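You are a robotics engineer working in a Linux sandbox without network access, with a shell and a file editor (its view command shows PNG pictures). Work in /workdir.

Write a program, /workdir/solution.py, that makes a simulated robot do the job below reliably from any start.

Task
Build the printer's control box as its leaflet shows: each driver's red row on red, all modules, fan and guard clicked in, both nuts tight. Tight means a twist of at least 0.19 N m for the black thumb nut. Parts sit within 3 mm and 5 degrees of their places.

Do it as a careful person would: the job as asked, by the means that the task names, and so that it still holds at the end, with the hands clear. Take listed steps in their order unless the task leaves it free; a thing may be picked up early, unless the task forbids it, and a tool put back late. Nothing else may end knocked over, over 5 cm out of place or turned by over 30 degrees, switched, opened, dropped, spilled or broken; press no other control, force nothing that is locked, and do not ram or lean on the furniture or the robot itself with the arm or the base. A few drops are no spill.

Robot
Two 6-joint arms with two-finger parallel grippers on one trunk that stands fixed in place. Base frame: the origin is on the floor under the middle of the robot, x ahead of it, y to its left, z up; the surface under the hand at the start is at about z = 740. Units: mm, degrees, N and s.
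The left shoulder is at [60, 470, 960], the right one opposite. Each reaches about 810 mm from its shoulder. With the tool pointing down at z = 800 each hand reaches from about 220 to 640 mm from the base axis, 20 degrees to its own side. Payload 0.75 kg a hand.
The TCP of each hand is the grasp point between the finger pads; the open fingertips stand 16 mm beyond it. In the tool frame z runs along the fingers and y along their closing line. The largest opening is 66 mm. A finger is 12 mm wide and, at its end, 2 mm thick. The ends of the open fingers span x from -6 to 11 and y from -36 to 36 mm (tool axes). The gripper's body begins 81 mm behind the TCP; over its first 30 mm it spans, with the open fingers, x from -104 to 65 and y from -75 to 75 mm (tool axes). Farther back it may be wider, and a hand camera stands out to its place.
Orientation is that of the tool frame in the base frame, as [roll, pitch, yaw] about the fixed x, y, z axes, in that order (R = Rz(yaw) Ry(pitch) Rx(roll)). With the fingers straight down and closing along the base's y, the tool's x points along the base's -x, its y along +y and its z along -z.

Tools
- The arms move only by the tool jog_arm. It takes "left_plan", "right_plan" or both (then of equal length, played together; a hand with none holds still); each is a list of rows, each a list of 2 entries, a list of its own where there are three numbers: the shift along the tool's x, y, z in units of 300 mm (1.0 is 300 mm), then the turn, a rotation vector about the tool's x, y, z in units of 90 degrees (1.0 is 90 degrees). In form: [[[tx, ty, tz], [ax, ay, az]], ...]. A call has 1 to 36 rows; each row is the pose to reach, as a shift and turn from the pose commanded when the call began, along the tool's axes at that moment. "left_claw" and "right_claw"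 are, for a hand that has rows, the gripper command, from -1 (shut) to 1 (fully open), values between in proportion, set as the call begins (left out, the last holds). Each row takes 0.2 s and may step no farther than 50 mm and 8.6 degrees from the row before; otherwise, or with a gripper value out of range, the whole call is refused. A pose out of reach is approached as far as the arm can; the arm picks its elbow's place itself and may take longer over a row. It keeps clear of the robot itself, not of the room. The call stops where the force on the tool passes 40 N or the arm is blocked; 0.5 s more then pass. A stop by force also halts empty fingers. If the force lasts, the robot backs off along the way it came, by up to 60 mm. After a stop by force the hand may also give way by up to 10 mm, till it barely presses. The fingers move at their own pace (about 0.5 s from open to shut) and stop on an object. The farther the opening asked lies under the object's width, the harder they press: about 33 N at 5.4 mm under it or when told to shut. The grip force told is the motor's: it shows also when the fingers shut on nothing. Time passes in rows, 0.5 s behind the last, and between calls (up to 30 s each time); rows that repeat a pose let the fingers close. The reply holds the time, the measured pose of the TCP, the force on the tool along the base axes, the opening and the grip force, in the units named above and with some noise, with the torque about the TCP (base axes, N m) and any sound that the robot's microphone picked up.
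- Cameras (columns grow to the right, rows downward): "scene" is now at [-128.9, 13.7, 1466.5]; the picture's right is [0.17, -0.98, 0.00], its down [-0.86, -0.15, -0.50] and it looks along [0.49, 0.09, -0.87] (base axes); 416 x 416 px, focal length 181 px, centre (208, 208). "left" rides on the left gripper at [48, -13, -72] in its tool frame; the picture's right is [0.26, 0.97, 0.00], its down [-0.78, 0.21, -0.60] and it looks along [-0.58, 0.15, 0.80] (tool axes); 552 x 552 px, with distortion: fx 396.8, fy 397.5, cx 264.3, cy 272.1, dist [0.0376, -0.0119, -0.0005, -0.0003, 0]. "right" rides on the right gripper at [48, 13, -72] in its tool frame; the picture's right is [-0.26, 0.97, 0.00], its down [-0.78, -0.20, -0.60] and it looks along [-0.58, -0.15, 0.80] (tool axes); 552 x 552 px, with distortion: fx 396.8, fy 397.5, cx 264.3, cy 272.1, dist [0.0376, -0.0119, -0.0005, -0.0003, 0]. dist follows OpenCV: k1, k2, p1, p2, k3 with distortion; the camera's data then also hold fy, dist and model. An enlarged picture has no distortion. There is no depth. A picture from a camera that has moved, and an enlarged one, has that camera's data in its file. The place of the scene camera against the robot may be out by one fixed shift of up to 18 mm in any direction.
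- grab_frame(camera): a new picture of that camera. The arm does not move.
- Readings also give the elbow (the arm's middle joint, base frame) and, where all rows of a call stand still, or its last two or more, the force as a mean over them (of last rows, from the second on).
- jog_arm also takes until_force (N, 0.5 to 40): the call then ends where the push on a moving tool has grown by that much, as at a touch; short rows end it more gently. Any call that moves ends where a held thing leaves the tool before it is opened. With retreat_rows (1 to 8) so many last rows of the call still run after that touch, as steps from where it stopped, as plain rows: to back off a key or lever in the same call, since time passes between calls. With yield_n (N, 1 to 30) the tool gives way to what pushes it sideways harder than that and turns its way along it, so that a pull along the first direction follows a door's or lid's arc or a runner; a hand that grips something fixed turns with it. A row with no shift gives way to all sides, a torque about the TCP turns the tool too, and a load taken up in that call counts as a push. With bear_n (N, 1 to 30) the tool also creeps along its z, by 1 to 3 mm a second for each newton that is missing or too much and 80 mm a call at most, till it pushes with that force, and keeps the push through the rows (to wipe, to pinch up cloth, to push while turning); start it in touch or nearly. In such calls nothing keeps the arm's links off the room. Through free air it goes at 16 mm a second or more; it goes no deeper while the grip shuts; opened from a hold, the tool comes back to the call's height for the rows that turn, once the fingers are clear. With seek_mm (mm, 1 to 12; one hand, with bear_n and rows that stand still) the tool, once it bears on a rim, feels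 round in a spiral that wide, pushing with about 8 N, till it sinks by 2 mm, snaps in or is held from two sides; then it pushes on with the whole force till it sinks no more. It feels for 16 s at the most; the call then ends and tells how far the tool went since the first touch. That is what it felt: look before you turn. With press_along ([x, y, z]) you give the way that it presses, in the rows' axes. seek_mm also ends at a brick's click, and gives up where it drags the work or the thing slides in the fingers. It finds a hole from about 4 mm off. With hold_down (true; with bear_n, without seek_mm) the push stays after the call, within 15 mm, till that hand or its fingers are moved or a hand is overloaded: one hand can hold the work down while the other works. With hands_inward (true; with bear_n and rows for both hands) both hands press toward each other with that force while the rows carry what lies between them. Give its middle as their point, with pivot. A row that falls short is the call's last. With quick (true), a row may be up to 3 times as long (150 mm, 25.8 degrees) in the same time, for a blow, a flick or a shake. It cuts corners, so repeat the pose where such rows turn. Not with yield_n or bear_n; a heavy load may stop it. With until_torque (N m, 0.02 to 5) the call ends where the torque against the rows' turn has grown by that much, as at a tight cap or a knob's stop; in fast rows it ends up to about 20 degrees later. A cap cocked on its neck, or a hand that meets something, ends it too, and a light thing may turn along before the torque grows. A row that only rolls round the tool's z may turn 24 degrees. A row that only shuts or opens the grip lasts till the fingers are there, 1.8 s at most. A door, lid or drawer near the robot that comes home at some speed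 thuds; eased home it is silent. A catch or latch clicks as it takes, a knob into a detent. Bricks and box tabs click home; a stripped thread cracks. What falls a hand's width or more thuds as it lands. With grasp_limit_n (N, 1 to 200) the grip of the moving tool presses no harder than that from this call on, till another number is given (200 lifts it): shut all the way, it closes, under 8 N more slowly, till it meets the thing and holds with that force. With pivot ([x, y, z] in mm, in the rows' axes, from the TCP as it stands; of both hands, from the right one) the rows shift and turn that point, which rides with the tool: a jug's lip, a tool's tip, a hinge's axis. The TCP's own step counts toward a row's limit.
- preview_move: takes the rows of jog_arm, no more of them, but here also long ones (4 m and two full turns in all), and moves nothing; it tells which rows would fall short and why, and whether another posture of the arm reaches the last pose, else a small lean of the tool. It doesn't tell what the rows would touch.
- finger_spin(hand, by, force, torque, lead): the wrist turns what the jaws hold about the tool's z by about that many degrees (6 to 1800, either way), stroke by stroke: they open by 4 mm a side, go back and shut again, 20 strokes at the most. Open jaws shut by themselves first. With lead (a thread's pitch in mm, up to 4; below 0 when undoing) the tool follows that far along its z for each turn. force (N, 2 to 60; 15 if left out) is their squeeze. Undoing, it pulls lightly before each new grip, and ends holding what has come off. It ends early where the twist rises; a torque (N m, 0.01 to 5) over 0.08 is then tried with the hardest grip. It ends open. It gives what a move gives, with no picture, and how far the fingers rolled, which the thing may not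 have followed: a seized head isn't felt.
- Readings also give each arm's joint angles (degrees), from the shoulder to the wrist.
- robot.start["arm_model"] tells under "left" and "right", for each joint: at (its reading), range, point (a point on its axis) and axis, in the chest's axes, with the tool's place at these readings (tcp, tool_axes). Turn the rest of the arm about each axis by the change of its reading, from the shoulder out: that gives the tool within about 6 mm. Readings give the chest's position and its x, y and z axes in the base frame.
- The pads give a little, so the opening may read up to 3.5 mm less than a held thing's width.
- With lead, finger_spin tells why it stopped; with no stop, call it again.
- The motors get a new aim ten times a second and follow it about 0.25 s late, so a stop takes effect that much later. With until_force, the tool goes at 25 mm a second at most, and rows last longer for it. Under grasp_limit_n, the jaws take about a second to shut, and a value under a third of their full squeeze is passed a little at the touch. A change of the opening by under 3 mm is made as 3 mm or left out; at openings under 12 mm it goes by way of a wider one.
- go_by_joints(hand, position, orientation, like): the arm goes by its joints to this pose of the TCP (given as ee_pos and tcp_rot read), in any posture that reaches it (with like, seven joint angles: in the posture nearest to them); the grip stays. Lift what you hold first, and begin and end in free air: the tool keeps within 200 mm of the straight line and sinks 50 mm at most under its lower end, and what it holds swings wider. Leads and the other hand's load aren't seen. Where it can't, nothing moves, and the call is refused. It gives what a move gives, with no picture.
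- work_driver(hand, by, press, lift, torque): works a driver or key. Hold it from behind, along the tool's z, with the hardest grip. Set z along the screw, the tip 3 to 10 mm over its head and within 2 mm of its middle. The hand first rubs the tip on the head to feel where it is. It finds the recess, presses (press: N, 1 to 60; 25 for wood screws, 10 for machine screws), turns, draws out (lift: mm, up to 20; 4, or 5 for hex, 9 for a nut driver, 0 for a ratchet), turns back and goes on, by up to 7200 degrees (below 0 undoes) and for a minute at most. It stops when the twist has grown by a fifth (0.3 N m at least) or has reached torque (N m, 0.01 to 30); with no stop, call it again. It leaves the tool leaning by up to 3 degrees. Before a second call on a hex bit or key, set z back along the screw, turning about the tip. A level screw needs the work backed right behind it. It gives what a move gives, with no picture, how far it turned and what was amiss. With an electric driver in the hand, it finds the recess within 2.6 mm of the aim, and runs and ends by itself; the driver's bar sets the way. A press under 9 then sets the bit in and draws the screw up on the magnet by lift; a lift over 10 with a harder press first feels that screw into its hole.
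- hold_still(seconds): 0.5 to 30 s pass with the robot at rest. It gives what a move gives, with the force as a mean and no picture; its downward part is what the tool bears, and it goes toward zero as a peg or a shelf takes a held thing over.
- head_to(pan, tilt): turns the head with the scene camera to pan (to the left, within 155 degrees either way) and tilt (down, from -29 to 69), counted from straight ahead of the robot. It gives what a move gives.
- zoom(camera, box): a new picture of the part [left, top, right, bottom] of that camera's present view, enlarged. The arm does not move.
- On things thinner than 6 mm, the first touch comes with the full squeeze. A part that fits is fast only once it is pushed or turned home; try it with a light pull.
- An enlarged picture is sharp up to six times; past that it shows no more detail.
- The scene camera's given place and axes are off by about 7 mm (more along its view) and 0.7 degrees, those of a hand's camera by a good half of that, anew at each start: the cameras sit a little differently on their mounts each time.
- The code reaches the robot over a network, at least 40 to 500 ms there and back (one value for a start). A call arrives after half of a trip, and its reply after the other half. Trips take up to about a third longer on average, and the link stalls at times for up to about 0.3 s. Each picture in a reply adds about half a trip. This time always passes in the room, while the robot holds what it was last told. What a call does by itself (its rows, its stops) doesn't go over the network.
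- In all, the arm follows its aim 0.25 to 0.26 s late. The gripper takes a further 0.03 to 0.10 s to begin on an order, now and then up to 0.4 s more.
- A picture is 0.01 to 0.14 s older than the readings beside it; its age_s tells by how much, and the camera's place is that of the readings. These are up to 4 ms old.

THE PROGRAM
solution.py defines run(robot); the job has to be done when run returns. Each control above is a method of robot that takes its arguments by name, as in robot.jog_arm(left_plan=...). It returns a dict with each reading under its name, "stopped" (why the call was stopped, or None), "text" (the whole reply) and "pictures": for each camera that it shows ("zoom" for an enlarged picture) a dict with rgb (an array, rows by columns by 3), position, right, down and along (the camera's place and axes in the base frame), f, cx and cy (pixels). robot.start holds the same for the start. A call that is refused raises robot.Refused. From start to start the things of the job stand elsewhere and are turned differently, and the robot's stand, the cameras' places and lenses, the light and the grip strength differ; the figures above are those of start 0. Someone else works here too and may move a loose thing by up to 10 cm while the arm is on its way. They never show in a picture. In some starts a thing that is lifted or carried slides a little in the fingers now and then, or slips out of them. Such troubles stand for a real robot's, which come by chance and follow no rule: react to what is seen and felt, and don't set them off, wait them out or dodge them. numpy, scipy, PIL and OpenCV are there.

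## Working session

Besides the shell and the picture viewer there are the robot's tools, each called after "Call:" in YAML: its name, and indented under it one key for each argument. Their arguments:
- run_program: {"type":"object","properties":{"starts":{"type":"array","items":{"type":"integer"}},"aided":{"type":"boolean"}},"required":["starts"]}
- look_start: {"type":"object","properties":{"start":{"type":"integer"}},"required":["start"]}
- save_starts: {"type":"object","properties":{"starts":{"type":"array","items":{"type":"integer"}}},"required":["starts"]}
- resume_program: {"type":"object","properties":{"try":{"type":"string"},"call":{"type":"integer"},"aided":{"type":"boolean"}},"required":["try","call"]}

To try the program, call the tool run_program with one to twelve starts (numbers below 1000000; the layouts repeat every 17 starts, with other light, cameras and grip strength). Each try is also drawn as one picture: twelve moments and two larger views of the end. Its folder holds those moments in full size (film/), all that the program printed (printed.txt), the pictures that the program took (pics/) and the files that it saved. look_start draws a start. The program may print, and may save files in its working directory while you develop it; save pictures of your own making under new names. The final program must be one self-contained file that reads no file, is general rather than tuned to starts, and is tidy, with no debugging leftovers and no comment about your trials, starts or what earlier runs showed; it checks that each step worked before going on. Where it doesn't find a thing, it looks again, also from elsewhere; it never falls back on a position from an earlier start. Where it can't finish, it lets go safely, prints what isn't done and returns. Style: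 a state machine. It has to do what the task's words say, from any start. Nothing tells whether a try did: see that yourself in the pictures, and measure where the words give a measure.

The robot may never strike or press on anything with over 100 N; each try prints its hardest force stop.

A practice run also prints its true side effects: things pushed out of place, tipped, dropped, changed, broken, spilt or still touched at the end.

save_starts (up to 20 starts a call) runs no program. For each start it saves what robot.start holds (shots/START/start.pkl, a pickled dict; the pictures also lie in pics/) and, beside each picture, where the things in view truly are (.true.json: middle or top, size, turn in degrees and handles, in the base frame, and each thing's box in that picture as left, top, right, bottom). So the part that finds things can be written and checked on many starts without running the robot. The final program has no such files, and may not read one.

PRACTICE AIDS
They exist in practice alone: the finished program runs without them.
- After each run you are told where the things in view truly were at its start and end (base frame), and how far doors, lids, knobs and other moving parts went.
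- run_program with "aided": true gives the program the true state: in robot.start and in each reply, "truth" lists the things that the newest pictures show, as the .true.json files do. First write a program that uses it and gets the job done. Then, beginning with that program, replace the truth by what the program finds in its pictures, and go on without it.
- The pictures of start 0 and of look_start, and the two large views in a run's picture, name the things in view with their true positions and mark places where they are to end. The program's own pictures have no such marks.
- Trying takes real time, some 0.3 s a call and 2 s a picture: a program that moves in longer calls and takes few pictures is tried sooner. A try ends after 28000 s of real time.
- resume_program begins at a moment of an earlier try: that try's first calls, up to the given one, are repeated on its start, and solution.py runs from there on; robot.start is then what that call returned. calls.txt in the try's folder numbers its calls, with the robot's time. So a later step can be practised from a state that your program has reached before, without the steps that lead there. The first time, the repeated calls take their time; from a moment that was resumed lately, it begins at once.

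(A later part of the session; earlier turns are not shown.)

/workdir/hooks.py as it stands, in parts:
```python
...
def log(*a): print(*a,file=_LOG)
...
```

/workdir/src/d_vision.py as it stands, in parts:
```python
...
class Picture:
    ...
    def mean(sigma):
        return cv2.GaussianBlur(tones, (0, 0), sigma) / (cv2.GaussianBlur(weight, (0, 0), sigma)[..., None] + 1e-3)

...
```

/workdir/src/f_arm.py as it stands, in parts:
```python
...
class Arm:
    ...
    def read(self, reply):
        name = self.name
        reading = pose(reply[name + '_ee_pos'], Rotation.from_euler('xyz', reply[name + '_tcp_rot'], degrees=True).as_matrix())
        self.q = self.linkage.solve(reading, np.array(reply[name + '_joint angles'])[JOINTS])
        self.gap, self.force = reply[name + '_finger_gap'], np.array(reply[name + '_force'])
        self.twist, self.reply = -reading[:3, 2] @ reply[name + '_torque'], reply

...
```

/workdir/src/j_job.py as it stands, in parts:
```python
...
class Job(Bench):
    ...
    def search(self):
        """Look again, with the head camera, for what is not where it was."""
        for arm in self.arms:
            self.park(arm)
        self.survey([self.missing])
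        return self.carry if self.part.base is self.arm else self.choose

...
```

View /workdir/pics/m1.png

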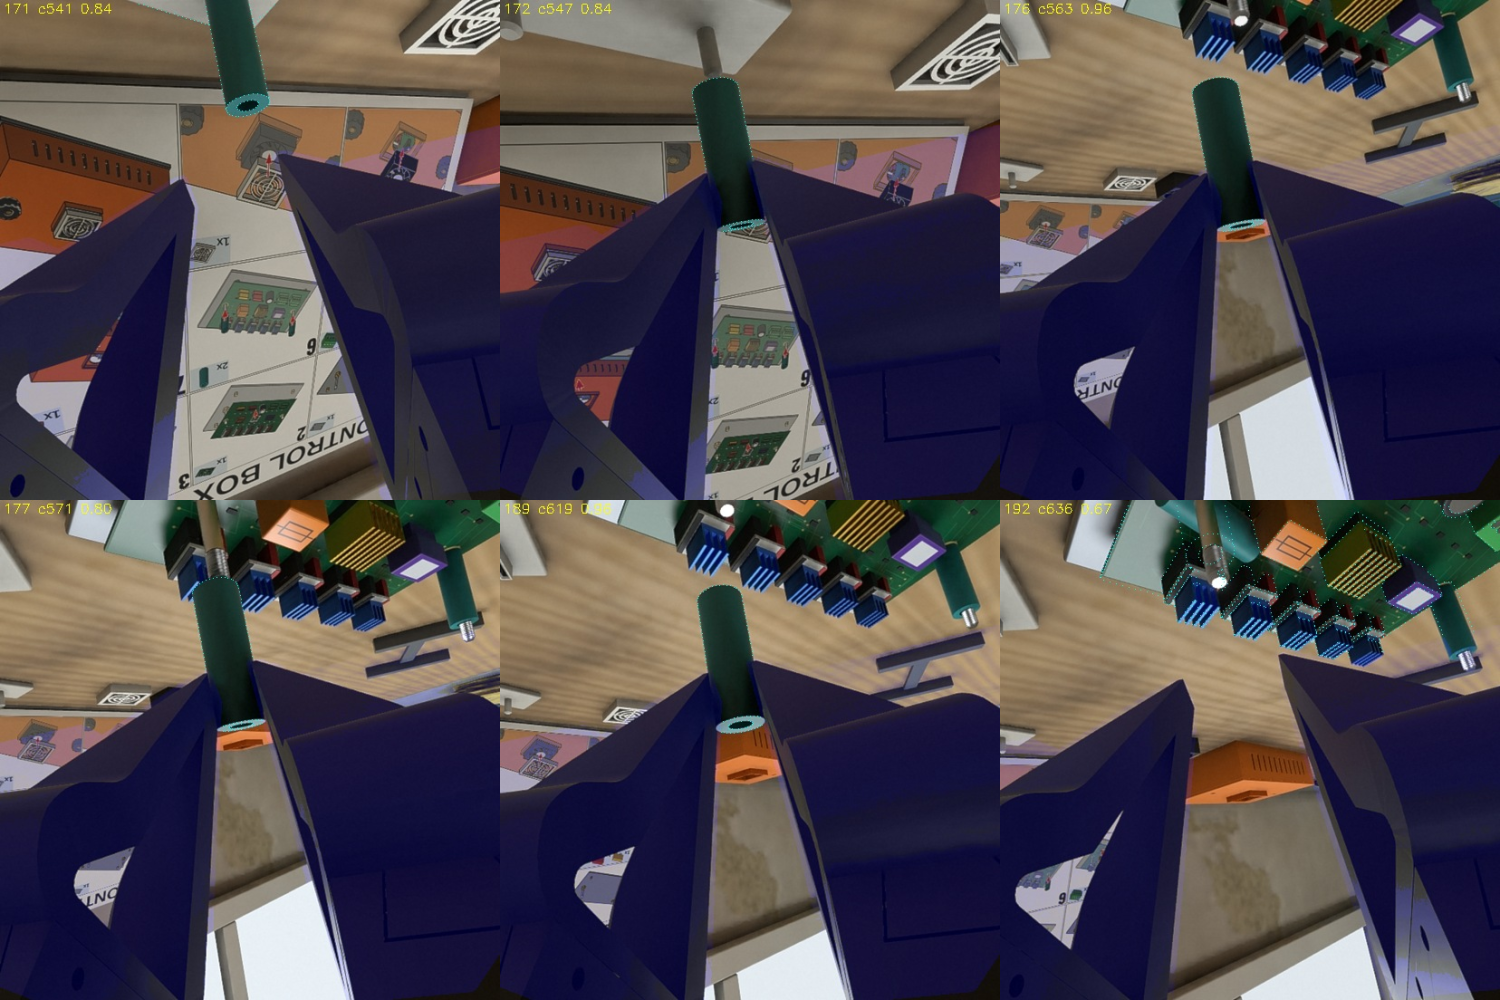

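```bash
cd /workdir; ./L 054_start1 | cut -c1-170 | sed -n '/approach hood/,$p' | grep -v "== state" | sed -n '22,75p'; ./L 054_start2 | cut -c1-150 | sed -n '/approach yellow/,$p' | grep -v " slide \|== state" | head -34
```

```text
 c657 l slide [-0.8 -0.37 -2.07] proud [0.64 0.94 10.28] F[2 -2 3] gap 46.5/34
 c657 l close_in miss [-1.04 0.49 -0.18] askew [0.36 0.04 0.28] proud [0.64 0.94 10.28] F[2 -2 3] gap 46.5/34
-- enter hood 
 c658 l slide [-0 -0 -1] proud [-0.18 0.1 9.21] F[-0 1 4] gap 46.5/33
 c659 l wiggle 3.5 proud [-2.27 -0.8 6.43] F[-0 0 1] gap 46.5/33
 v200 c660 look_in_hand doubt 2 share 0.57 moved [-0.1 0.07 0.32 -0.06 0.02 0.02] 0.7s
-- back_off hood 
 c661 l rest proud [-2.45 -0.98 6.55] F[-1 4 -4] gap 46.5/33
 c662 l move err [0.34 0.1 -0.21 0.15 -0.05 -0.11] proud [-2.65 -0.59 28.2] F[1 -3 -10] gap 46.5/34
-- offer hood 
 c663 l move err [0.52 0.64 1.01 -0.26 0.08 -0.09] proud [3.15 8.58 33.12] F[1 -2 4] gap 46.5/33
 v201 c664 look_in_hand doubt 2 share 0.54 moved [-0.11 0.07 0.31 -0.07 0.01 0.02] 0.6s
 c665 l slide [-4.32 0.73 -12.02] proud [2.14 6 21.89] F[1 -2 3] gap 46.5/32
 c666 l slide [-3.94 0.7 -6.78] proud [0.42 2.08 14.87] F[1 -2 4] gap 46.5/33
 c667 l slide [-1.06 -0.17 -2.97] proud [-0.02 0.75 11.82] F[1 -2 4] gap 46.5/33
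 c668 l slide [-0.38 -0.24 -1.71] proud [-0.31 0.49 9.85] F[-0 1 3] gap 46.5/33
 c668 l close_in miss [-0.47 -0.39 0.25] askew [-0.03 -0.14 0.17] proud [-0.31 0.49 9.85] F[-0 1 3] gap 46.5/33
-- enter hood 
 c669 l slide [-0 -0 -1] proud [-0.18 0.08 9.56] F[1 -2 3] gap 46.5/33
 c670 l wiggle 3.5 proud [-1.73 -0.62 6.67] F[-3 8 -0] gap 46.5/33
 v202 c671 look_in_hand doubt 2 share 0.57 moved [-0.12 0.04 0.34 -0.04 0.01 0.02] 0.7s
-- lower hood 
 c672 l slide [-0 -0 -6.15] proud [-2.07 -0.73 1.72] F[-2 4 2] gap 46.5/33
 c673 l slide [-0 -0 -2.5] proud [-2.17 -0.57 0.04] F[-2 3 2] gap 46.5/33
-- release hood 
 c674 l rest proud [-2.41 -0.62 0.55] F[-2 5 -4] gap 46.5/33
 c675 l claw 59.4 proud [-2.14 -0 1.12] F[1 -4 -0] gap 59.5/0
 c676 l move err [0.32 -1.24 1.93 -0.16 -0.11 -0.2] F[-1 0 -7] gap 59.5/0
 v203 c677 look doubt 6 share 0.71 moved [-0.59 1.58 -0.35 -0.01 0.03 -0.11] 0.5s
 v204 c677 release doubt 2 share 0.71 moved [0.03 0.01 -0.03 0 -0.02 0] 0.0s
-- choose hood @1469s
 c678 l move err [-2.13 0.74 1.79 -0.08 -0.08 0.03] F[-6 -1 -8] gap 59.5/0
-- approach left nut tilt 6 
 <679 jog_arm> right hand out of reach, approached as far as the arm can: row 6 (row 6: joint 4 at its end (1 is at the shoulder); short by 20.0 mm and 2.0 degrees)
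 c679 r move err [-295.06 -7.81 112.18 8.91 -10.74 1.18] F[-8 -5 -2] gap 39.7/0
 v205 c680 look doubt 15 share 0.75 moved [-3.45 -0.27 -0.17 -0.01 0.04 0] 0.1s
 <681 jog_arm> right hand out of reach, approached as far as the arm can: row 7 (row 7: joint 4 at its end (1 is at the shoulder); short by 10.0 mm and 2.0 degrees)
 c681 r move err [-235.86 -4.52 142.68 6.75 -10.46 0.48] F[-9 -5 -0] gap 39.7/0
 v206 c682 look doubt 3 share 0.73 moved [0.9 0.38 -0.23 -0.01 0.12 0] 0.0s
-- grasp left nut 
 <683 jog_arm> right hand out of reach, approached as far as the arm can: row 12 (row 12: joint 4 at its end (1 is at the shoulder); short by 6.0 mm and 1.0 degrees)
 <684 jog_arm> right hand out of reach, approached as far as the arm can: row 11 (row 11: joint 4, 6 at its end (1 is at the shoulder); short by 7.0 mm and 1.0 degrees)
 c684 r slide [236.51 8.67 -154.02] F[-10 -6 3] gap 39.7/0
 <685 jog_arm> right hand out of reach, approached as far as the arm can: row 5 (row 5: joint 4, 6 at its end (1 is at the shoulder); short by 7.0 mm and 1.0 degrees)
 c685 r slide [134.27 8.43 -95.92] F[-12 -6 2] gap 39.7/0
 <686 jog_arm> right hand out of reach, approached as far as the arm can: row 4 (row 4: joint 4, 6 at its end (1 is at the shoulder); short by 7.0 mm and 1.0 degrees)
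 c686 r slide [116.81 6.31 -88.22] F[-11 -5 3] gap 39.7/0
 c687 r rest F[0 2 -6] gap 0.0/26
TROUBLE the fingers did not close on the left nut
-- recover left nut 
 <688 jog_arm> right hand out of reach, approached as far as the arm can: row 3 (row 3: joint 5 at its end (1 is at the shoulder); short by 29.0 mm and 0.0 degrees)
 c688 r rest F[3 -7 -8] gap 0.0/26
 c689 r claw 39.4 F[2 -7 -7] gap 39.1/0
 <690 jog_arm> right hand out of reach, approached as far as the arm can: row 1 (row 1: joint 5 at its end (1 is at the shoulder); short by 34.0 mm and 0.0 degrees)
-- approach yellow fuse tilt 0 
 c337 r move err [-1.01 -0.89 -3.33 -0.22 -0.06 0.11] F[2 2 5] gap 19.8/0
 v109 c338 look doubt 15 share 0.68 moved [-0.05 -0.66 0.29 -0.11 0.27 0.38] 0.6s
 c339 r move err [1.46 1.28 1.41 0.15 0.12 0.04] F[-7 -5 4] gap 19.8/0
 v110 c340 look doubt 3 share 0.56 moved [-0.05 -0.16 0.6 -0.2 0.22 -0.04] 0.5s
-- grasp yellow fuse 
 c344 r rest F[-1 0 -2] gap 3.9/32
 c345 r move err [1.24 -0 1.59 0.02 -0.35 0.03] F[4 1 -7] gap 3.9/32
 v111 c346 look_in_hand doubt 2 share 0.76 moved [-0.77 0.05 -0.17 -0.04 0.03 -0.05] 0.2s
-- carry yellow fuse 
 c347 r move err [-1.92 -1.07 -2.85 -0.33 0.21 0.01] proud [18.25 3.01 73.82] F[1 3 5] gap 3.9/32
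 v112 c348 look_in_hand doubt 2 share 0.80 moved [-0.73 0.07 -0.16 -0 0.09 0.03] 0.1s
 v113 c348 look doubt 10 share 0.74 moved [-0.11 -0.49 1.72 -0.33 -0.15 0.04] 0.7s
-- offer yellow fuse 
 c349 r move err [0.65 0.79 1.21 0.04 0.13 0.27] proud [9.83 3.4 29.85] F[-5 -12 2] gap 3.9/32
 v114 c350 look_in_hand doubt 2 share 0.62 moved [-0.77 -0.05 -0.11 0.07 0.18 0] 0.2s
 v115 c350 look_in_hand doubt 8 share 0.65 moved [-1.17 3.13 22.21 5.39 2.17 2.77] 0.3s
 v116 c350 look doubt 2 share 0.67 moved [0.17 -0.34 1.76 -0.07 -0.41 -0.13] 0.1s
 c354 r close_in miss [-0.28 -0.32 -0.52] askew [-1.51 -5.35 -2.44] proud [-0.52 -0.31 7.18] F[1 2 4] gap 3.9/31
-- press yellow fuse 
 c356 r wiggle 7 proud [2.13 -3.92 -2.2] F[-0 1 2] gap 3.9/32
-- back_off yellow fuse 
 c357 r rest proud [2.32 -4.31 -2.2] F[3 4 -1] gap 3.9/32
 c358 r move err [-0.12 -0.43 1.37 0.26 -0.2 -0.18] proud [2.59 -4.09 26.35] F[1 -0 -7] gap 3.9/32
-- offer yellow fuse 
 c359 r move err [-1.96 0.8 -1.44 -0.04 0.07 -0.02] proud [10.57 -0.1 27.26] F[-5 -12 2] gap 3.9/32
 v117 c360 look_in_hand doubt 2 share 0.28 moved [-0.11 -0.15 0 -0.15 -0.05 -0.18] 0.2s
 v118 c360 look_in_hand doubt 8 share 0.47 moved [1.58 -1.32 5.49 -1.67 -1.92 2.37] 0.3s
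 v119 c360 look doubt 2 share 0.68 moved [-0.75 0.49 1.3 -0.08 -0.19 0.21] 0.0s
 c364 r close_in miss [0.57 0.39 0.77] askew [1.58 1.74 -2.74] proud [0.58 -0.36 5.92] F[-4 -12 3] gap 3.9/32
-- press yellow fuse 
 c366 r wiggle 7 proud [3.09 -0.2 -2.73] F[2 5 3] gap 3.9/31
-- back_off yellow fuse 
 c367 r rest proud [3.66 -0.38 -2.61] F[-2 -2 -2] gap 3.9/32
```

```bash
cd /workdir; ./L 054_start1 | cut -c1-150 | sed -n '/approach driver 4/,/approach heater/p' | grep  "slide.*proud\|move.*proud\|close_in" | sed 's/gap.*//' | head -48; cat > st.py <<'EOF'
import re,glob,sys,numpy as np
np.set_printoptions(precision=2,suppress=True)
rows={}
for f in sorted(sum([glob.glob('runs/%s*/log.txt'%a) for a in sys.argv[1:]],[])):
    L=open(f).read().split('\n')
    for i,l in enumerate(L):
        if 'close_in' in l and 'proud' in l:
            P=[np.array(re.search(r'proud \[([^]]*)\]',x).group(1).split(),float) for x in L[i-4:i] if 'proud' in x]
            if len(P)==4: rows.setdefault(l.split()[1],[]).append(np.r_[np.array(re.search(r'miss \[([^]]*)\]',l).group(1).split(),float)])
for k,v in rows.items():
    v=np.array(v); print(k,len(v),v.mean(0),v.std(0)); print(np.corrcoef(v.T))
EOF
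python st.py 054
```

```text
 c221 r move err [-0.45 1.31 -3.38 -0.49 0.2 -0.14] proud [16.32 1.14 73.11] F[-1 -2 4] 
 c223 r move err [0.17 0.72 0.77 0.22 -0.05 -0.15] proud [9.6 0.96 29.35] F[-10 -17 2] 
 c225 r slide [-1.17 3.79 -11.58] proud [5.51 0.33 18.41] F[-10 -16 3] 
 c226 r slide [-0.47 2.6 -6.88] proud [2.28 0.18 11.28] F[-9 -19 2] 
 c227 r slide [-0.19 0.91 -2.97] proud [0.91 1.01 9.06] F[-10 -19 2] 
 c228 r slide [-1.01 0.27 -2.56] proud [-0.83 0.83 8.3] F[-4 -7 3] 
 c228 r close_in miss [-0.71 -0.99 -1.8] askew [0.82 -0.24 -0.12] proud [-0.83 0.83 8.3] F[-4 -7 3] 
 c230 r move err [0.44 0.29 1.97 0.14 -0.16 -0.04] proud [-1.58 1.62 29.86] F[1 2 -6] 
 c231 r move err [-0.83 -0.65 -1.74 -0.22 0.1 -0.05] proud [11.12 -0.32 26.81] F[-10 -17 2] 
 c233 r slide [-0.14 5.41 -8.98] proud [5.57 2 17.57] F[-10 -19 1] 
 c234 r slide [-2.15 2.45 -6.06] proud [2.79 -0.36 12.49] F[-10 -19 2] 
 c235 r slide [0.27 1.52 -4.18] proud [-0.29 0.71 8.35] F[-11 -19 3] 
 c236 r slide [-0.55 -0.85 -1.86] proud [-1.47 1.8 7.87] F[3 5 3] 
 c236 r close_in miss [-1.59 -1.73 -1.38] askew [0.51 -0.33 0] proud [-1.47 1.8 7.87] F[3 5 3] 
 c238 r move err [0.63 -0 1.3 -0.07 -0.1 -0.02] proud [-2.01 2.86 29.64] F[-1 -2 -7] 
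 c239 r move err [-1.74 1.45 -0.52 0.17 0.03 -0.06] proud [8.81 -0.9 28.01] F[-9 -16 2] 
 c241 r slide [0.92 3.32 -10.56] proud [4.49 2.28 17.45] F[-10 -19 1] 
 c242 r slide [-2.23 1.34 -5.94] proud [0.86 1.64 15.74] F[2 0 4] 
 c243 r slide [-1.45 -0.7 -7.45] proud [1.9 0.34 8.63] F[2 4 4] 
 c244 r slide [-0.5 1.32 -2.12] proud [2.18 -0.24 5.95] F[-6 -12 5] 
 c244 r close_in miss [-0.06 2.15 0.56] askew [0.61 -0.22 0.14] proud [2.18 -0.24 5.95] F[-6 -12 5] 
 c246 r move err [-0.18 0.02 0.49 -0.01 0.12 -0.02] proud [2.29 -0.49 25.29] F[-0 -1 -7] 
 c247 r move err [-1.24 -0.24 -0.8 -0.08 -0.32 -0.3] proud [10.65 -0.48 27.75] F[-9 -17 3] 
 c249 r slide [0.28 5.2 -10.32] proud [5.77 0.87 18.13] F[-8 -14 2] 
 c250 r slide [-1.08 2.85 -6.61] proud [2.75 -0.31 11.93] F[-8 -16 3] 
 c251 r slide [0.19 1.51 -3.62] proud [1.68 -0.61 7.15] F[-11 -17 3] 
 c252 r slide [0.46 1.33 -0.64] proud [-0.85 1.56 5.65] F[-12 -20 3] 
 c252 r close_in miss [-1.48 -1.03 0.83] askew [0.09 -0.59 -0.4] proud [-0.85 1.56 5.65] F[-12 -20 3] 
 c254 r move err [-0.58 0.02 2.25 -0.12 0.2 -0.01] proud [-1.81 1.63 29.21] F[-1 -2 -6] 
 c255 r move err [-0.88 1.01 -3.33 0.07 0.04 0.33] proud [9.38 -0.09 25.2] F[-10 -17 1] 
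 c257 r slide [0.09 3.7 -7.59] proud [4.88 0.42 16.9] F[-10 -18 2] 
 c258 r slide [-0.48 1.94 -5.39] proud [3.51 -0.68 12.01] F[-10 -18 3] 
 c259 r slide [0.5 2.25 -3.69] proud [0.89 0.81 9.35] F[-8 -15 1] 
 c260 r slide [-0.8 0.26 -2.85] proud [0.14 0.36 8.24] F[-4 -10 2] 
 c260 r close_in miss [-0.36 0.05 -1.74] askew [0.63 -0.14 0.41] proud [0.14 0.36 8.24] F[-4 -10 2] 
 c261 r slide [-0 -0 -1.5] proud [0.18 0.31 5.46] F[-4 -8 2] 
 c279 r move err [-2.88 -0.81 -0.71 -0.14 0.23 0.32] proud [18.08 -2.4 75.79] F[4 3 4] 
 c281 r move err [0.14 1.16 0.24 -0.02 0.02 0.05] proud [9.47 0.53 28.78] F[-10 -15 2] 
 c283 r slide [-0.86 3.52 -11.09] proud [5.49 0.31 17.38] F[-9 -16 2] 
 c284 r slide [-0.56 2.48 -5.88] proud [3.01 -0.44 10.89] F[-8 -15 3] 
 c285 r slide [0.27 1.67 -2.58] proud [1.9 -0.54 7.4] F[-9 -15 3] 
 c286 r slide [0.39 1.45 -0.9] proud [-0.94 1.68 7.32] F[-9 -18 2] 
 c286 r close_in miss [-1.53 -1.22 -0.83] askew [0.57 -0.19 -0.05] proud [-0.94 1.68 7.32] F[-9 -18 2] 
 c288 r move err [-0.15 0.29 1.26 0.15 -0.26 -0.05] proud [-1.94 2.5 27.65] F[4 5 -6] 
 c289 r move err [-1.45 0.66 -1.45 -0.06 0.13 -0] proud [9.91 -1.18 27.05] F[-9 -15 2] 
 c291 r slide [0.78 4.38 -9.58] proud [6.95 0.09 18.07] F[-9 -15 2] 
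 c292 r slide [-0.48 4.01 -6.58] proud [3.39 -0.53 10.68] F[-10 -15 2] 
 c293 r slide [0.35 2.11 -2.38] proud [0.86 1.46 8.63] F[-9 -18 2] 
l 9 [-0.81 -0.06 -0.34] [0.54 0.78 0.89]
[[ 1.   -0.42  0.81]
 [-0.42  1.   -0.56]
 [ 0.81 -0.56  1.  ]]
r 72 [-0.36 -0.13 -0.53] [0.54 0.71 0.87]
[[1.   0.52 0.21]
 [0.52 1.   0.53]
 [0.21 0.53 1.  ]]
```

```bash
cd /workdir; ls; wc -l src/*.py hooks.py; cat B L S
```

```text
B
L
S
dev.py
fit0.pkl
found.pkl
hooks.py
k1.py
k2.py
k3.py
k4.py
k5.py
k6.py
k7.py
k9.py
lib0.py
m1.py
m2.py
m3.py
m4.py
m5.py
meas.py
mont.py
old_i_job.py
ortho.py
par.json
pics
pk.py
plot.py
pmodels.py
runs
s1.py
s2.py
shots
solution.py
src
st.py
start0
sub.py
t1.py
t2.py
t3.py
t4.py
t5.py
t6.py
tab.py
vs.py
x1.py
x2.py
x3.py
x4.py
x5.py
x5_base.py
x6.py
x7.py
x8.py
x9.py
   87 src/a_geom.py
  115 src/b_shape.py
  139 src/c_models.py
  268 src/d_vision.py
   75 src/e_fingers.py
  278 src/f_arm.py
   64 src/g_survey.py
   81 src/h_things.py
  201 src/i_bench.py
  263 src/j_job.py
   96 hooks.py
 1667 total
#!/bin/bash
# B RUN CALL [extra python]  -> resume build ; B -> fresh build
cd /workdir
if [ -z "$1" ] || [ "$1" = "-" ]; then (cat src/*.py hooks.py; echo "$2"; echo "def run(robot):
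    job=JOB[0]=Job(Counting(robot)); drive(job,job.begin,globals().get('UNTIL'))") > solution.py
else (cat src/*.py hooks.py; echo "RESUME=('$(basename $(ls -d runs/$1*|tail -1))',$2)"; echo "$3"; cat x9.py) > solution.py; fi
python -c "import solution" && rm -f log.txt
#!/bin/bash
# show the log of the last (or given) run, squeezed
d=$(ls -d runs/${1:-}* | tail -1); sed 's/  */ /g; s/\[ /[/g; s/ \]/]/g; s/\.\([] ]\)/\1/g' $d/log.txt
#!/bin/bash
# short summary of a run's log
./L $1 | awk '/^-- approach/{printf "\n%s |",substr($0,13)} /^-- back_off/{printf " BACK"} /^-- (recover|relocate|refind|search)/{printf " %s",toupper($2)} /TROUBLE/{printf " {%s}",$0} /close_in/{match($0,/miss \[[^]]*\]/); printf " %s m%s",$1,substr($0,RSTART+5,RLENGTH-5)} /^-- (lower|back_off)/{match(last,/proud \[[^]]*\]/); if(!w) printf " e%s",substr(last,RSTART+6,RLENGTH-6)} /proud/{last=$0; w=/wiggle|close_in/} /wiggle/{match($0,/proud \[[^]]*\]/); printf " w%s",substr($0,RSTART+6,RLENGTH-6)} /heard|stopped/{sub(/^ *<[0-9]+ [a-z_]+> /,""); printf " <%s>",substr($0,1,60); h=1} / bear /{if(h){match($0,/proud.*\] gap/); printf " %s",substr($0,RSTART+6,RLENGTH-10)}; h=0} / release doubt/{match($0,/share.*\]/); printf " => %s",substr($0,RSTART+6,RLENGTH-6)} END{print ""}' | sed -E 's/(\.[0-9])[0-9]/\1/g; s/moved //'
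```

```bash
cd /workdir; cat src/a_geom.py src/b_shape.py src/c_models.py
```

```text
"""Builds the printer's control box, step by step as its leaflet shows.

Every part has a small 3-D model.  The head camera finds the parts roughly, the
hand cameras fit the models' edges to measure them against the fingers, and the
arms close the remaining gap by looking and moving in turn.  Lengths are in mm
and angles in degrees.  A pose is a 4 x 4 matrix.  A part's own x runs to the
right and its y away from the builder, as in the leaflet.
"""
import copy
import re

import cv2
import numpy as np
from scipy.optimize import least_squares
from scipy.spatial.transform import Rotation

TABLE = 740.0
UP = np.array([0.0, 0.0, 1.0])


# ---------------------------------------------------------------- geometry

def pose(position=(0, 0, 0), turn=None):
    T = np.eye(4)
    T[:3, 3] = position
    if turn is not None:
        T[:3, :3] = turn
    return T


def shift(x=0.0, y=0.0, z=0.0):
    return pose((x, y, z))


def rot(vector):
    return Rotation.from_rotvec(np.asarray(vector, float), degrees=True).as_matrix()


def rotvec(R):
    return Rotation.from_matrix(R[:3, :3]).as_rotvec(degrees=True)


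def spin(angle):
    return pose(turn=rot((0, 0, angle)))


def flat(x, y, z, yaw):
    return pose((x, y, z), rot((0, 0, yaw)))


def inv(T):
    return pose(-T[:3, :3].T @ T[:3, 3], T[:3, :3].T)


def apply(T, points):
    return np.asarray(points, float) @ T[:3, :3].T + T[:3, 3]


def yaw_of(T):
    return np.degrees(np.arctan2(T[1, 0] - T[0, 1], T[0, 0] + T[1, 1]))


def tilt_of(T):
    return np.degrees(np.arccos(np.clip(T[2, 2], -1, 1)))


def wrap(angle, period=360.0):
    return (angle + period / 2) % period - period / 2


def unit(v):
    v = np.asarray(v, float)
    return v / np.maximum(np.linalg.norm(v, axis=-1, keepdims=True), 1e-9)


def norm(v):
    return float(np.linalg.norm(v))


def nudged(T, step):
    """T shifted by step[:3] and turned about its origin by step[3:], in the outer axes."""
    return pose(T[:3, 3] + step[:3], rot(step[3:]) @ T[:3, :3])


def between(A, B):
    """The step for which nudged(A, step) is B."""
    return np.r_[B[:3, 3] - A[:3, 3], rotvec(B[:3, :3] @ A[:3, :3].T)]


# ---------------------------------------------------------------- solids

class Shape:
    """A rigid thing made of coloured boxes and upright cylinders."""

    def __init__(self):
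        self.solids = []

    def box(self, x, y, width, depth, bottom, top, colour, edges=True):
        self.solids.append((x, y, (bottom + top) / 2, width / 2, depth / 2, (top - bottom) / 2, 0, edges, *colour))
        return self

    def disc(self, x, y, diameter, bottom, top, colour, edges=True):
        self.solids.append((x, y, (bottom + top) / 2, diameter / 2, diameter / 2, (top - bottom) / 2, 1, edges, *colour))
        return self

    def frame(self, x, y, width, depth, wall, bottom, top, colour):
        for side in (-1, 1):
            self.box(x + side * (width - wall) / 2, y, wall, depth, bottom, top, colour)
            self.box(x, y + side * (depth - wall) / 2, width - 2 * wall, wall, bottom, top, colour)
        return self

    def add(self, other, offset=(0, 0, 0)):
        self.solids += [(*np.add(s[:3], offset), *s[3:]) for s in other.solids]
        return self

    def corners(self):
        """The eight corners of the box round each solid."""
        S = np.array(self.solids)
        return S[:, None, :3] + S[:, None, 3:6] * (2 * np.indices((2, 2, 2)).reshape(3, -1).T - 1)

    def distance(self, points):
        """How far each point lies from the nearest solid."""
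        S = np.array(self.solids, 'f4')
        offset = np.abs(points.astype('f4')[:, None] - S[:, :3])
        outside = np.maximum(offset - S[:, 3:6], 0) ** 2
        radial = np.maximum(np.hypot(offset[..., 0], offset[..., 1]) - S[:, 3], 0) ** 2
        return np.sqrt((np.where(S[:, 6] > 0, radial, outside[..., 0] + outside[..., 1]) + outside[..., 2]).min(1))

    def cast(self, origin, rays):
        """Nearest hit of each ray: its distance in ray lengths, and the colour seen there."""
        S = np.array(self.solids)
        depth = np.full(len(rays), np.inf)
        colour = np.zeros((len(rays), 3))
        rays = np.where(np.abs(rays) < 1e-9, 1e-9, rays)
        length = np.linalg.norm(rays, axis=1)
        to_middle = S[:, :3] - origin
        reach = np.sqrt(np.maximum((to_middle ** 2).sum(1) - (S[:, 3:6] ** 2).sum(1), 0))
        inside = reach == 0
        along = to_middle.astype('f4') @ (rays / length[:, None]).T.astype('f4')
        k, n = np.nonzero((along > reach[:, None] - 0.01) | inside[:, None])
        o, d, half = -to_middle[k], rays[n], S[k, 3:6]
        near = (-np.sign(d) * half - o) / d
        far = (np.sign(d) * half - o) / d
        round_ = np.nonzero(S[k, 6])[0]
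        if len(round_):
            a = (d[round_, :2] ** 2).sum(1)
            b = (d[round_, :2] * o[round_, :2]).sum(1)
            root = b * b - a * ((o[round_, :2] ** 2).sum(1) - half[round_, 0] ** 2)
            gap = np.where(root > 0, np.sqrt(np.abs(root)), -1e9)
            near[round_, 0] = near[round_, 1] = (-b - gap) / a
            far[round_, 0] = far[round_, 1] = (-b + gap) / a
        enter = np.maximum(np.maximum(near[:, 0], near[:, 1]), near[:, 2])
        leave = np.minimum(np.minimum(far[:, 0], far[:, 1]), far[:, 2])
        hit = np.nonzero((enter < leave) & (enter > 0))[0]
        hit = hit[np.argsort(-enter[hit], kind='stable')]
        shade = np.where(near[hit, 2] >= enter[hit], 1.0, np.where(near[hit, 0] >= enter[hit], 0.62, 0.58))
        depth[n[hit]] = enter[hit]
        colour[n[hit]] = S[k[hit], 8:] * shade[:, None]
        return depth, colour

    def edge_points(self, origin, spacing):
        """Points on the edges that face origin, with their directions; spacing is an angle in radians."""
        S = np.array(self.solids)
        S = S[S[:, 7] > 0]
        starts, ends = [], []
        B = S[S[:, 6] == 0]
        for axis in range(3):
            i, j = (axis + 1) % 3, (axis + 2) % 3
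            for si in (-1, 1):
                for sj in (-1, 1):
                    corner = np.zeros(3)
                    corner[[axis, i, j]] = -1, si, sj
                    a = B[:, :3] + B[:, 3:6] * corner
                    facing = (si * (origin[i] - a[:, i]) > 0) | (sj * (origin[j] - a[:, j]) > 0)
                    if i == 2 or j == 2:
                        facing &= (B[:, 5] > 0.05) | (corner[2] > 0)
                    corner[axis] = 1
                    starts.append(a[facing])
                    ends.append((B[:, :3] + B[:, 3:6] * corner)[facing])
        points, ways = [], []
        for x, y, z, radius, _, height in S[S[:, 6] == 1, :6]:
            toward = origin[:2] - (x, y)
            count = int(np.clip(6.3 * radius / (spacing * norm(origin - (x, y, z))), 8, 120))
            angle = np.arange(count) * 2 * np.pi / count
            ring = np.c_[np.cos(angle), np.sin(angle), np.zeros(count)]
            for level in (z + height, z - height)[:1 + (height > 0.05)]:
                points.append((x, y, level) + radius * ring)
                ways.append(np.cross(UP, ring))
            if norm(toward) > 1.05 * radius:
                for side in (-1, 1):
                    a = np.arctan2(toward[1], toward[0]) + side * np.arccos(radius / norm(toward))
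                    rim = np.array([[x + radius * np.cos(a), y + radius * np.sin(a), z]])
                    starts.append(rim - height * UP)
                    ends.append(rim + height * UP)
        a, b = np.vstack(starts), np.vstack(ends)
        seen = np.linalg.norm(unit(a - origin) - unit(b - origin), axis=1)
        count = np.minimum((seen / spacing + 0.35).astype(int), 150)
        index = np.repeat(np.arange(len(a)), count)
        share = (np.arange(len(index)) - np.repeat(np.cumsum(count) - count, count) + 0.5) / count[index]
        points.append(a[index] + (b - a)[index] * share[:, None])
        ways.append(unit(b - a)[index])
        return np.vstack(points), np.vstack(ways)


# ---------------------------------------------------------------- the parts

WOOD, GREY, WHITE, STEEL = (160, 125, 88), (165, 160, 152), (220, 216, 208), (175, 178, 188)
RED, GREEN, BLUE, YELLOW = (200, 40, 42), (65, 160, 75), (35, 75, 165), (220, 170, 25)
ORANGE, PURPLE, TEAL, GOLD = (222, 115, 42), (105, 62, 160), (45, 125, 120), (205, 145, 35)
BLACK, HOLE, BRASS, LACQUER = (45, 45, 48), (30, 25, 20), (215, 175, 70), (65, 125, 90)

STUD_X, STUD_TOP = 80.0, 70.0
PLATE_TOP, BOARD_TOP, BOARD_THICKNESS, REST_TOP = 6.0, 19.6, 1.6, 14.0
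HOOD_FOOT, HOOD_ROOF, COLLAR_TOP = 8.0, 56.0, 64.0
HOLDER_TOP, STRIP_TOP = 8.0, 6.0
SLEEVE_LENGTH, NUT_HEIGHT, FAN_HEIGHT, GUARD_HEIGHT = 40.0, 14.0, 20.0, 9.6


def plate_shape():
    shape = Shape().box(0, 0, 204, 148, 0, PLATE_TOP, STEEL)
    for x in (-STUD_X, STUD_X):
        for y, width in ((-53, 6.8), (0, 12), (53, 6.8)):
            shape.disc(x, y, width, PLATE_TOP, BOARD_TOP - BOARD_THICKNESS, BRASS)
        shape.disc(x, 0, 5.6, BOARD_TOP - BOARD_THICKNESS, STUD_TOP - 1, (100, 98, 95))
        shape.disc(x, 0, 4.1, STUD_TOP - 1, STUD_TOP, WHITE)
    return shape


def hood_shape():
    shape = Shape().box(0, 0, 200, 144, 0, HOOD_ROOF, ORANGE).frame(0, 0, 45.4, 45.4, 2.3, HOOD_ROOF, COLLAR_TOP, ORANGE)
    for x, width in ((-STUD_X, 7.3), (0, 31.7), (STUD_X, 7.3)):
        shape.disc(x, 0, width, HOOD_ROOF, HOOD_ROOF + 0.02, HOLE)
    for k in range(-5, 6):
        shape.box(14 * k, -72, 2.7, 0.04, 17, 41, (60, 35, 15))
    return shape


def driver_shape():
    shape = Shape().box(0, 0, 17.5, 22.4, 2.47, 4.09, WHITE).box(0, 0, 11.96, 14.8, 4.09, 6.8, BLUE)
    for side, colour in ((-1, RED), (1, BLACK)):
        shape.box(6.4 * side, 0, 4.3, 22.35, 0, 2.47, colour).box(7.46 * side, 0, 2.58, 22.1, 4.09, 4.29, colour)
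    for x in (-5.4, -1.8, 1.8, 5.4):
        shape.box(x, 0, 1.17, 14.8, 6.8, 15.85, BLUE)
    return shape


def sink_shape():
    shape = Shape().box(0, 0, 21.96, 21.9, 0, 3, GOLD)
    for x in np.linspace(-10.39, 10.39, 7):
        shape.box(x, 0, 1.18, 21.9, 3, 14, GOLD)
    return shape


def terminal_shape():
    shape = Shape().box(0, 0, 20.74, 12.83, 0, 14.36, GREEN)
    for x in (-7.5, -2.5, 2.5, 7.5):
        shape.disc(x, 0.2, 3.58, 14.36, 14.38, STEEL).box(x, -6.415, 3.05, 0.04, 5.1, 9.17, HOLE)
    return shape


def fuse_shape(colour):
    return Shape().box(0, 0, 18.7, 4.65, 0, 10.93, colour).box(0, 0, 19.3, 5.9, 10.93, 12.43, colour)


def guard_shape():
    top, gap = GUARD_HEIGHT, (90, 75, 60)
    shape = Shape().box(0, 0, 45, 45, 0, top, WHITE).box(0, 0, 37, 37, top, top + 0.01, gap)
    for k, width in enumerate((34.5, 23.4, 12.3)):
        shape.disc(0, 0, width, top, top + 0.02 + 0.02 * k, WHITE).disc(0, 0, width - 4.4, top, top + 0.03 + 0.02 * k, gap)
    return shape.box(0, 0, 37, 2.2, top, top + 0.09, WHITE).box(0, 0, 2.2, 37, top, top + 0.09, WHITE)


def fan_shape():
    top = FAN_HEIGHT
    return Shape().box(0, 0, 40, 40, 0, top, (50, 50, 54)).disc(0, 0, 37.5, top, top + 0.02, (20, 20, 20)).disc(0, 0, 16, top, top + 0.04, WHITE)


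def sleeve_shape():
    return Shape().disc(0, 0, 13.5, 0, SLEEVE_LENGTH, TEAL).disc(0, 0, 6.7, SLEEVE_LENGTH, SLEEVE_LENGTH + 0.02, (15, 40, 38))


def nut_shape():
    top = NUT_HEIGHT
    return Shape().disc(0, 0, 25.4, 0, top, BLACK).disc(0, 0, 9.9, top, top + 0.02, (150, 105, 40)).disc(0, 0, 6.8, top, top + 0.04, HOLE)


class Module:
    """A plug-in module.  Its origin lies where its body meets the socket's rim."""

    def __init__(self, name, shape, slot, place, socket, colour, rest, floor, width):
        self.name, self.shape, self.socket, self.colour = name, shape, socket, colour
        self.in_holder = np.array([(slot % 4 - 1.5) * 40, (1 - slot // 4) * 46, rest])
        self.on_board = np.array([*place, socket[2]])
        self.floor, self.width = floor, width


DRIVER = driver_shape()
RADIO = Shape().box(0, 0, 24.46, 15.47, 0, 10.7, PURPLE).box(0, 0, 15.36, 11.7, 10.7, 10.72, WHITE)
MODULES = [Module(f'driver {k + 1}', DRIVER, slot, (29 * (k - 2), 42.1), (4.5, 22.6, 7.8), RED, 16.6, 5.3, 14.8)
           for k, slot in enumerate((0, 1, 2, 3, 7))] + [
    Module('heater relay', Shape().box(0, 0, 18.62, 15.06, 0, 14.2, ORANGE), 6, (42, 0), (19.3, 15.35, 6.9), ORANGE, 15.57, 2, 15.1),
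    Module('heat sink', sink_shape(), 5, (0, 0), (21.3, 21.3, 4.85), BLACK, 12.96, 2, 21.9),
    Module('radio module', RADIO, 4, (-42, 0), (23.3, 11.3, 6.85), PURPLE, 15.33, 1, 15.5),
    Module('yellow fuse', fuse_shape(YELLOW), 11, (61, -41.95), (19.9, 6.75, 8.85), YELLOW, 16.98, 2, 5.5),
    Module('red fuse', fuse_shape(RED), 10, (30, -41.95), (19.9, 6.75, 8.85), RED, 16.98, 2, 5.5),
    Module('left terminal block', terminal_shape(), 8, (-62, -41.95), (22.95, 13.3, 7.85), GREEN, 15.82, 2, 12.8),
    Module('right terminal block', terminal_shape(), 9, (-30, -41.95), (22.95, 13.3, 7.85), GREEN, 15.82, 2, 12.8)]
CAPACITOR = (1, -41.95)


def board_shape():
    """The main board; its origin lies in the middle of its upper face."""
    shape = Shape().box(0, 0, 180, 124, -BOARD_THICKNESS, 0, LACQUER)
    shape.disc(*CAPACITOR, 15.9, 0, 22.1, BLACK).disc(*CAPACITOR, 12.1, 22.1, 22.12, WHITE)
    for x in (-79.2, 79.2):
        shape.disc(x, 0, 12, 0, 0.02, (215, 200, 130)).disc(x, 0, 6.6, 0, 0.04, HOLE)
    for module in MODULES:
        (x, y, top), (width, depth, _) = module.on_board, module.socket
        if module.shape is DRIVER:
            shape.frame(x - 6.4, y, width, depth, 1.45, 0, top, RED).frame(x + 6.4, y, width, depth, 1.45, 0, top, BLACK)
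        else:
            shape.frame(x, y, width, depth, 2.3, 0, top, module.colour)
    return shape


def holder_shape():
    shape = Shape().box(0, 0, 166.7, 131.2, 0, HOLDER_TOP, GREY)
    for module in MODULES:
        x, y, top = module.in_holder
        for offset in (-6.4, 6.4) if module.shape is DRIVER else (0,):
            shape.box(x + offset, y, module.socket[0] + 0.7, module.socket[1] + 0.7, HOLDER_TOP, top, GREY)
    return shape


def strip_shape():
    return Shape().box(0, 0, 92.7, 33, 0, STRIP_TOP, GREY)


def rest_shape():
    """Room for the rest on which the main board waits."""
    return Shape().box(0, 0, 150, 110, 0, REST_TOP, WOOD, edges=False)
```

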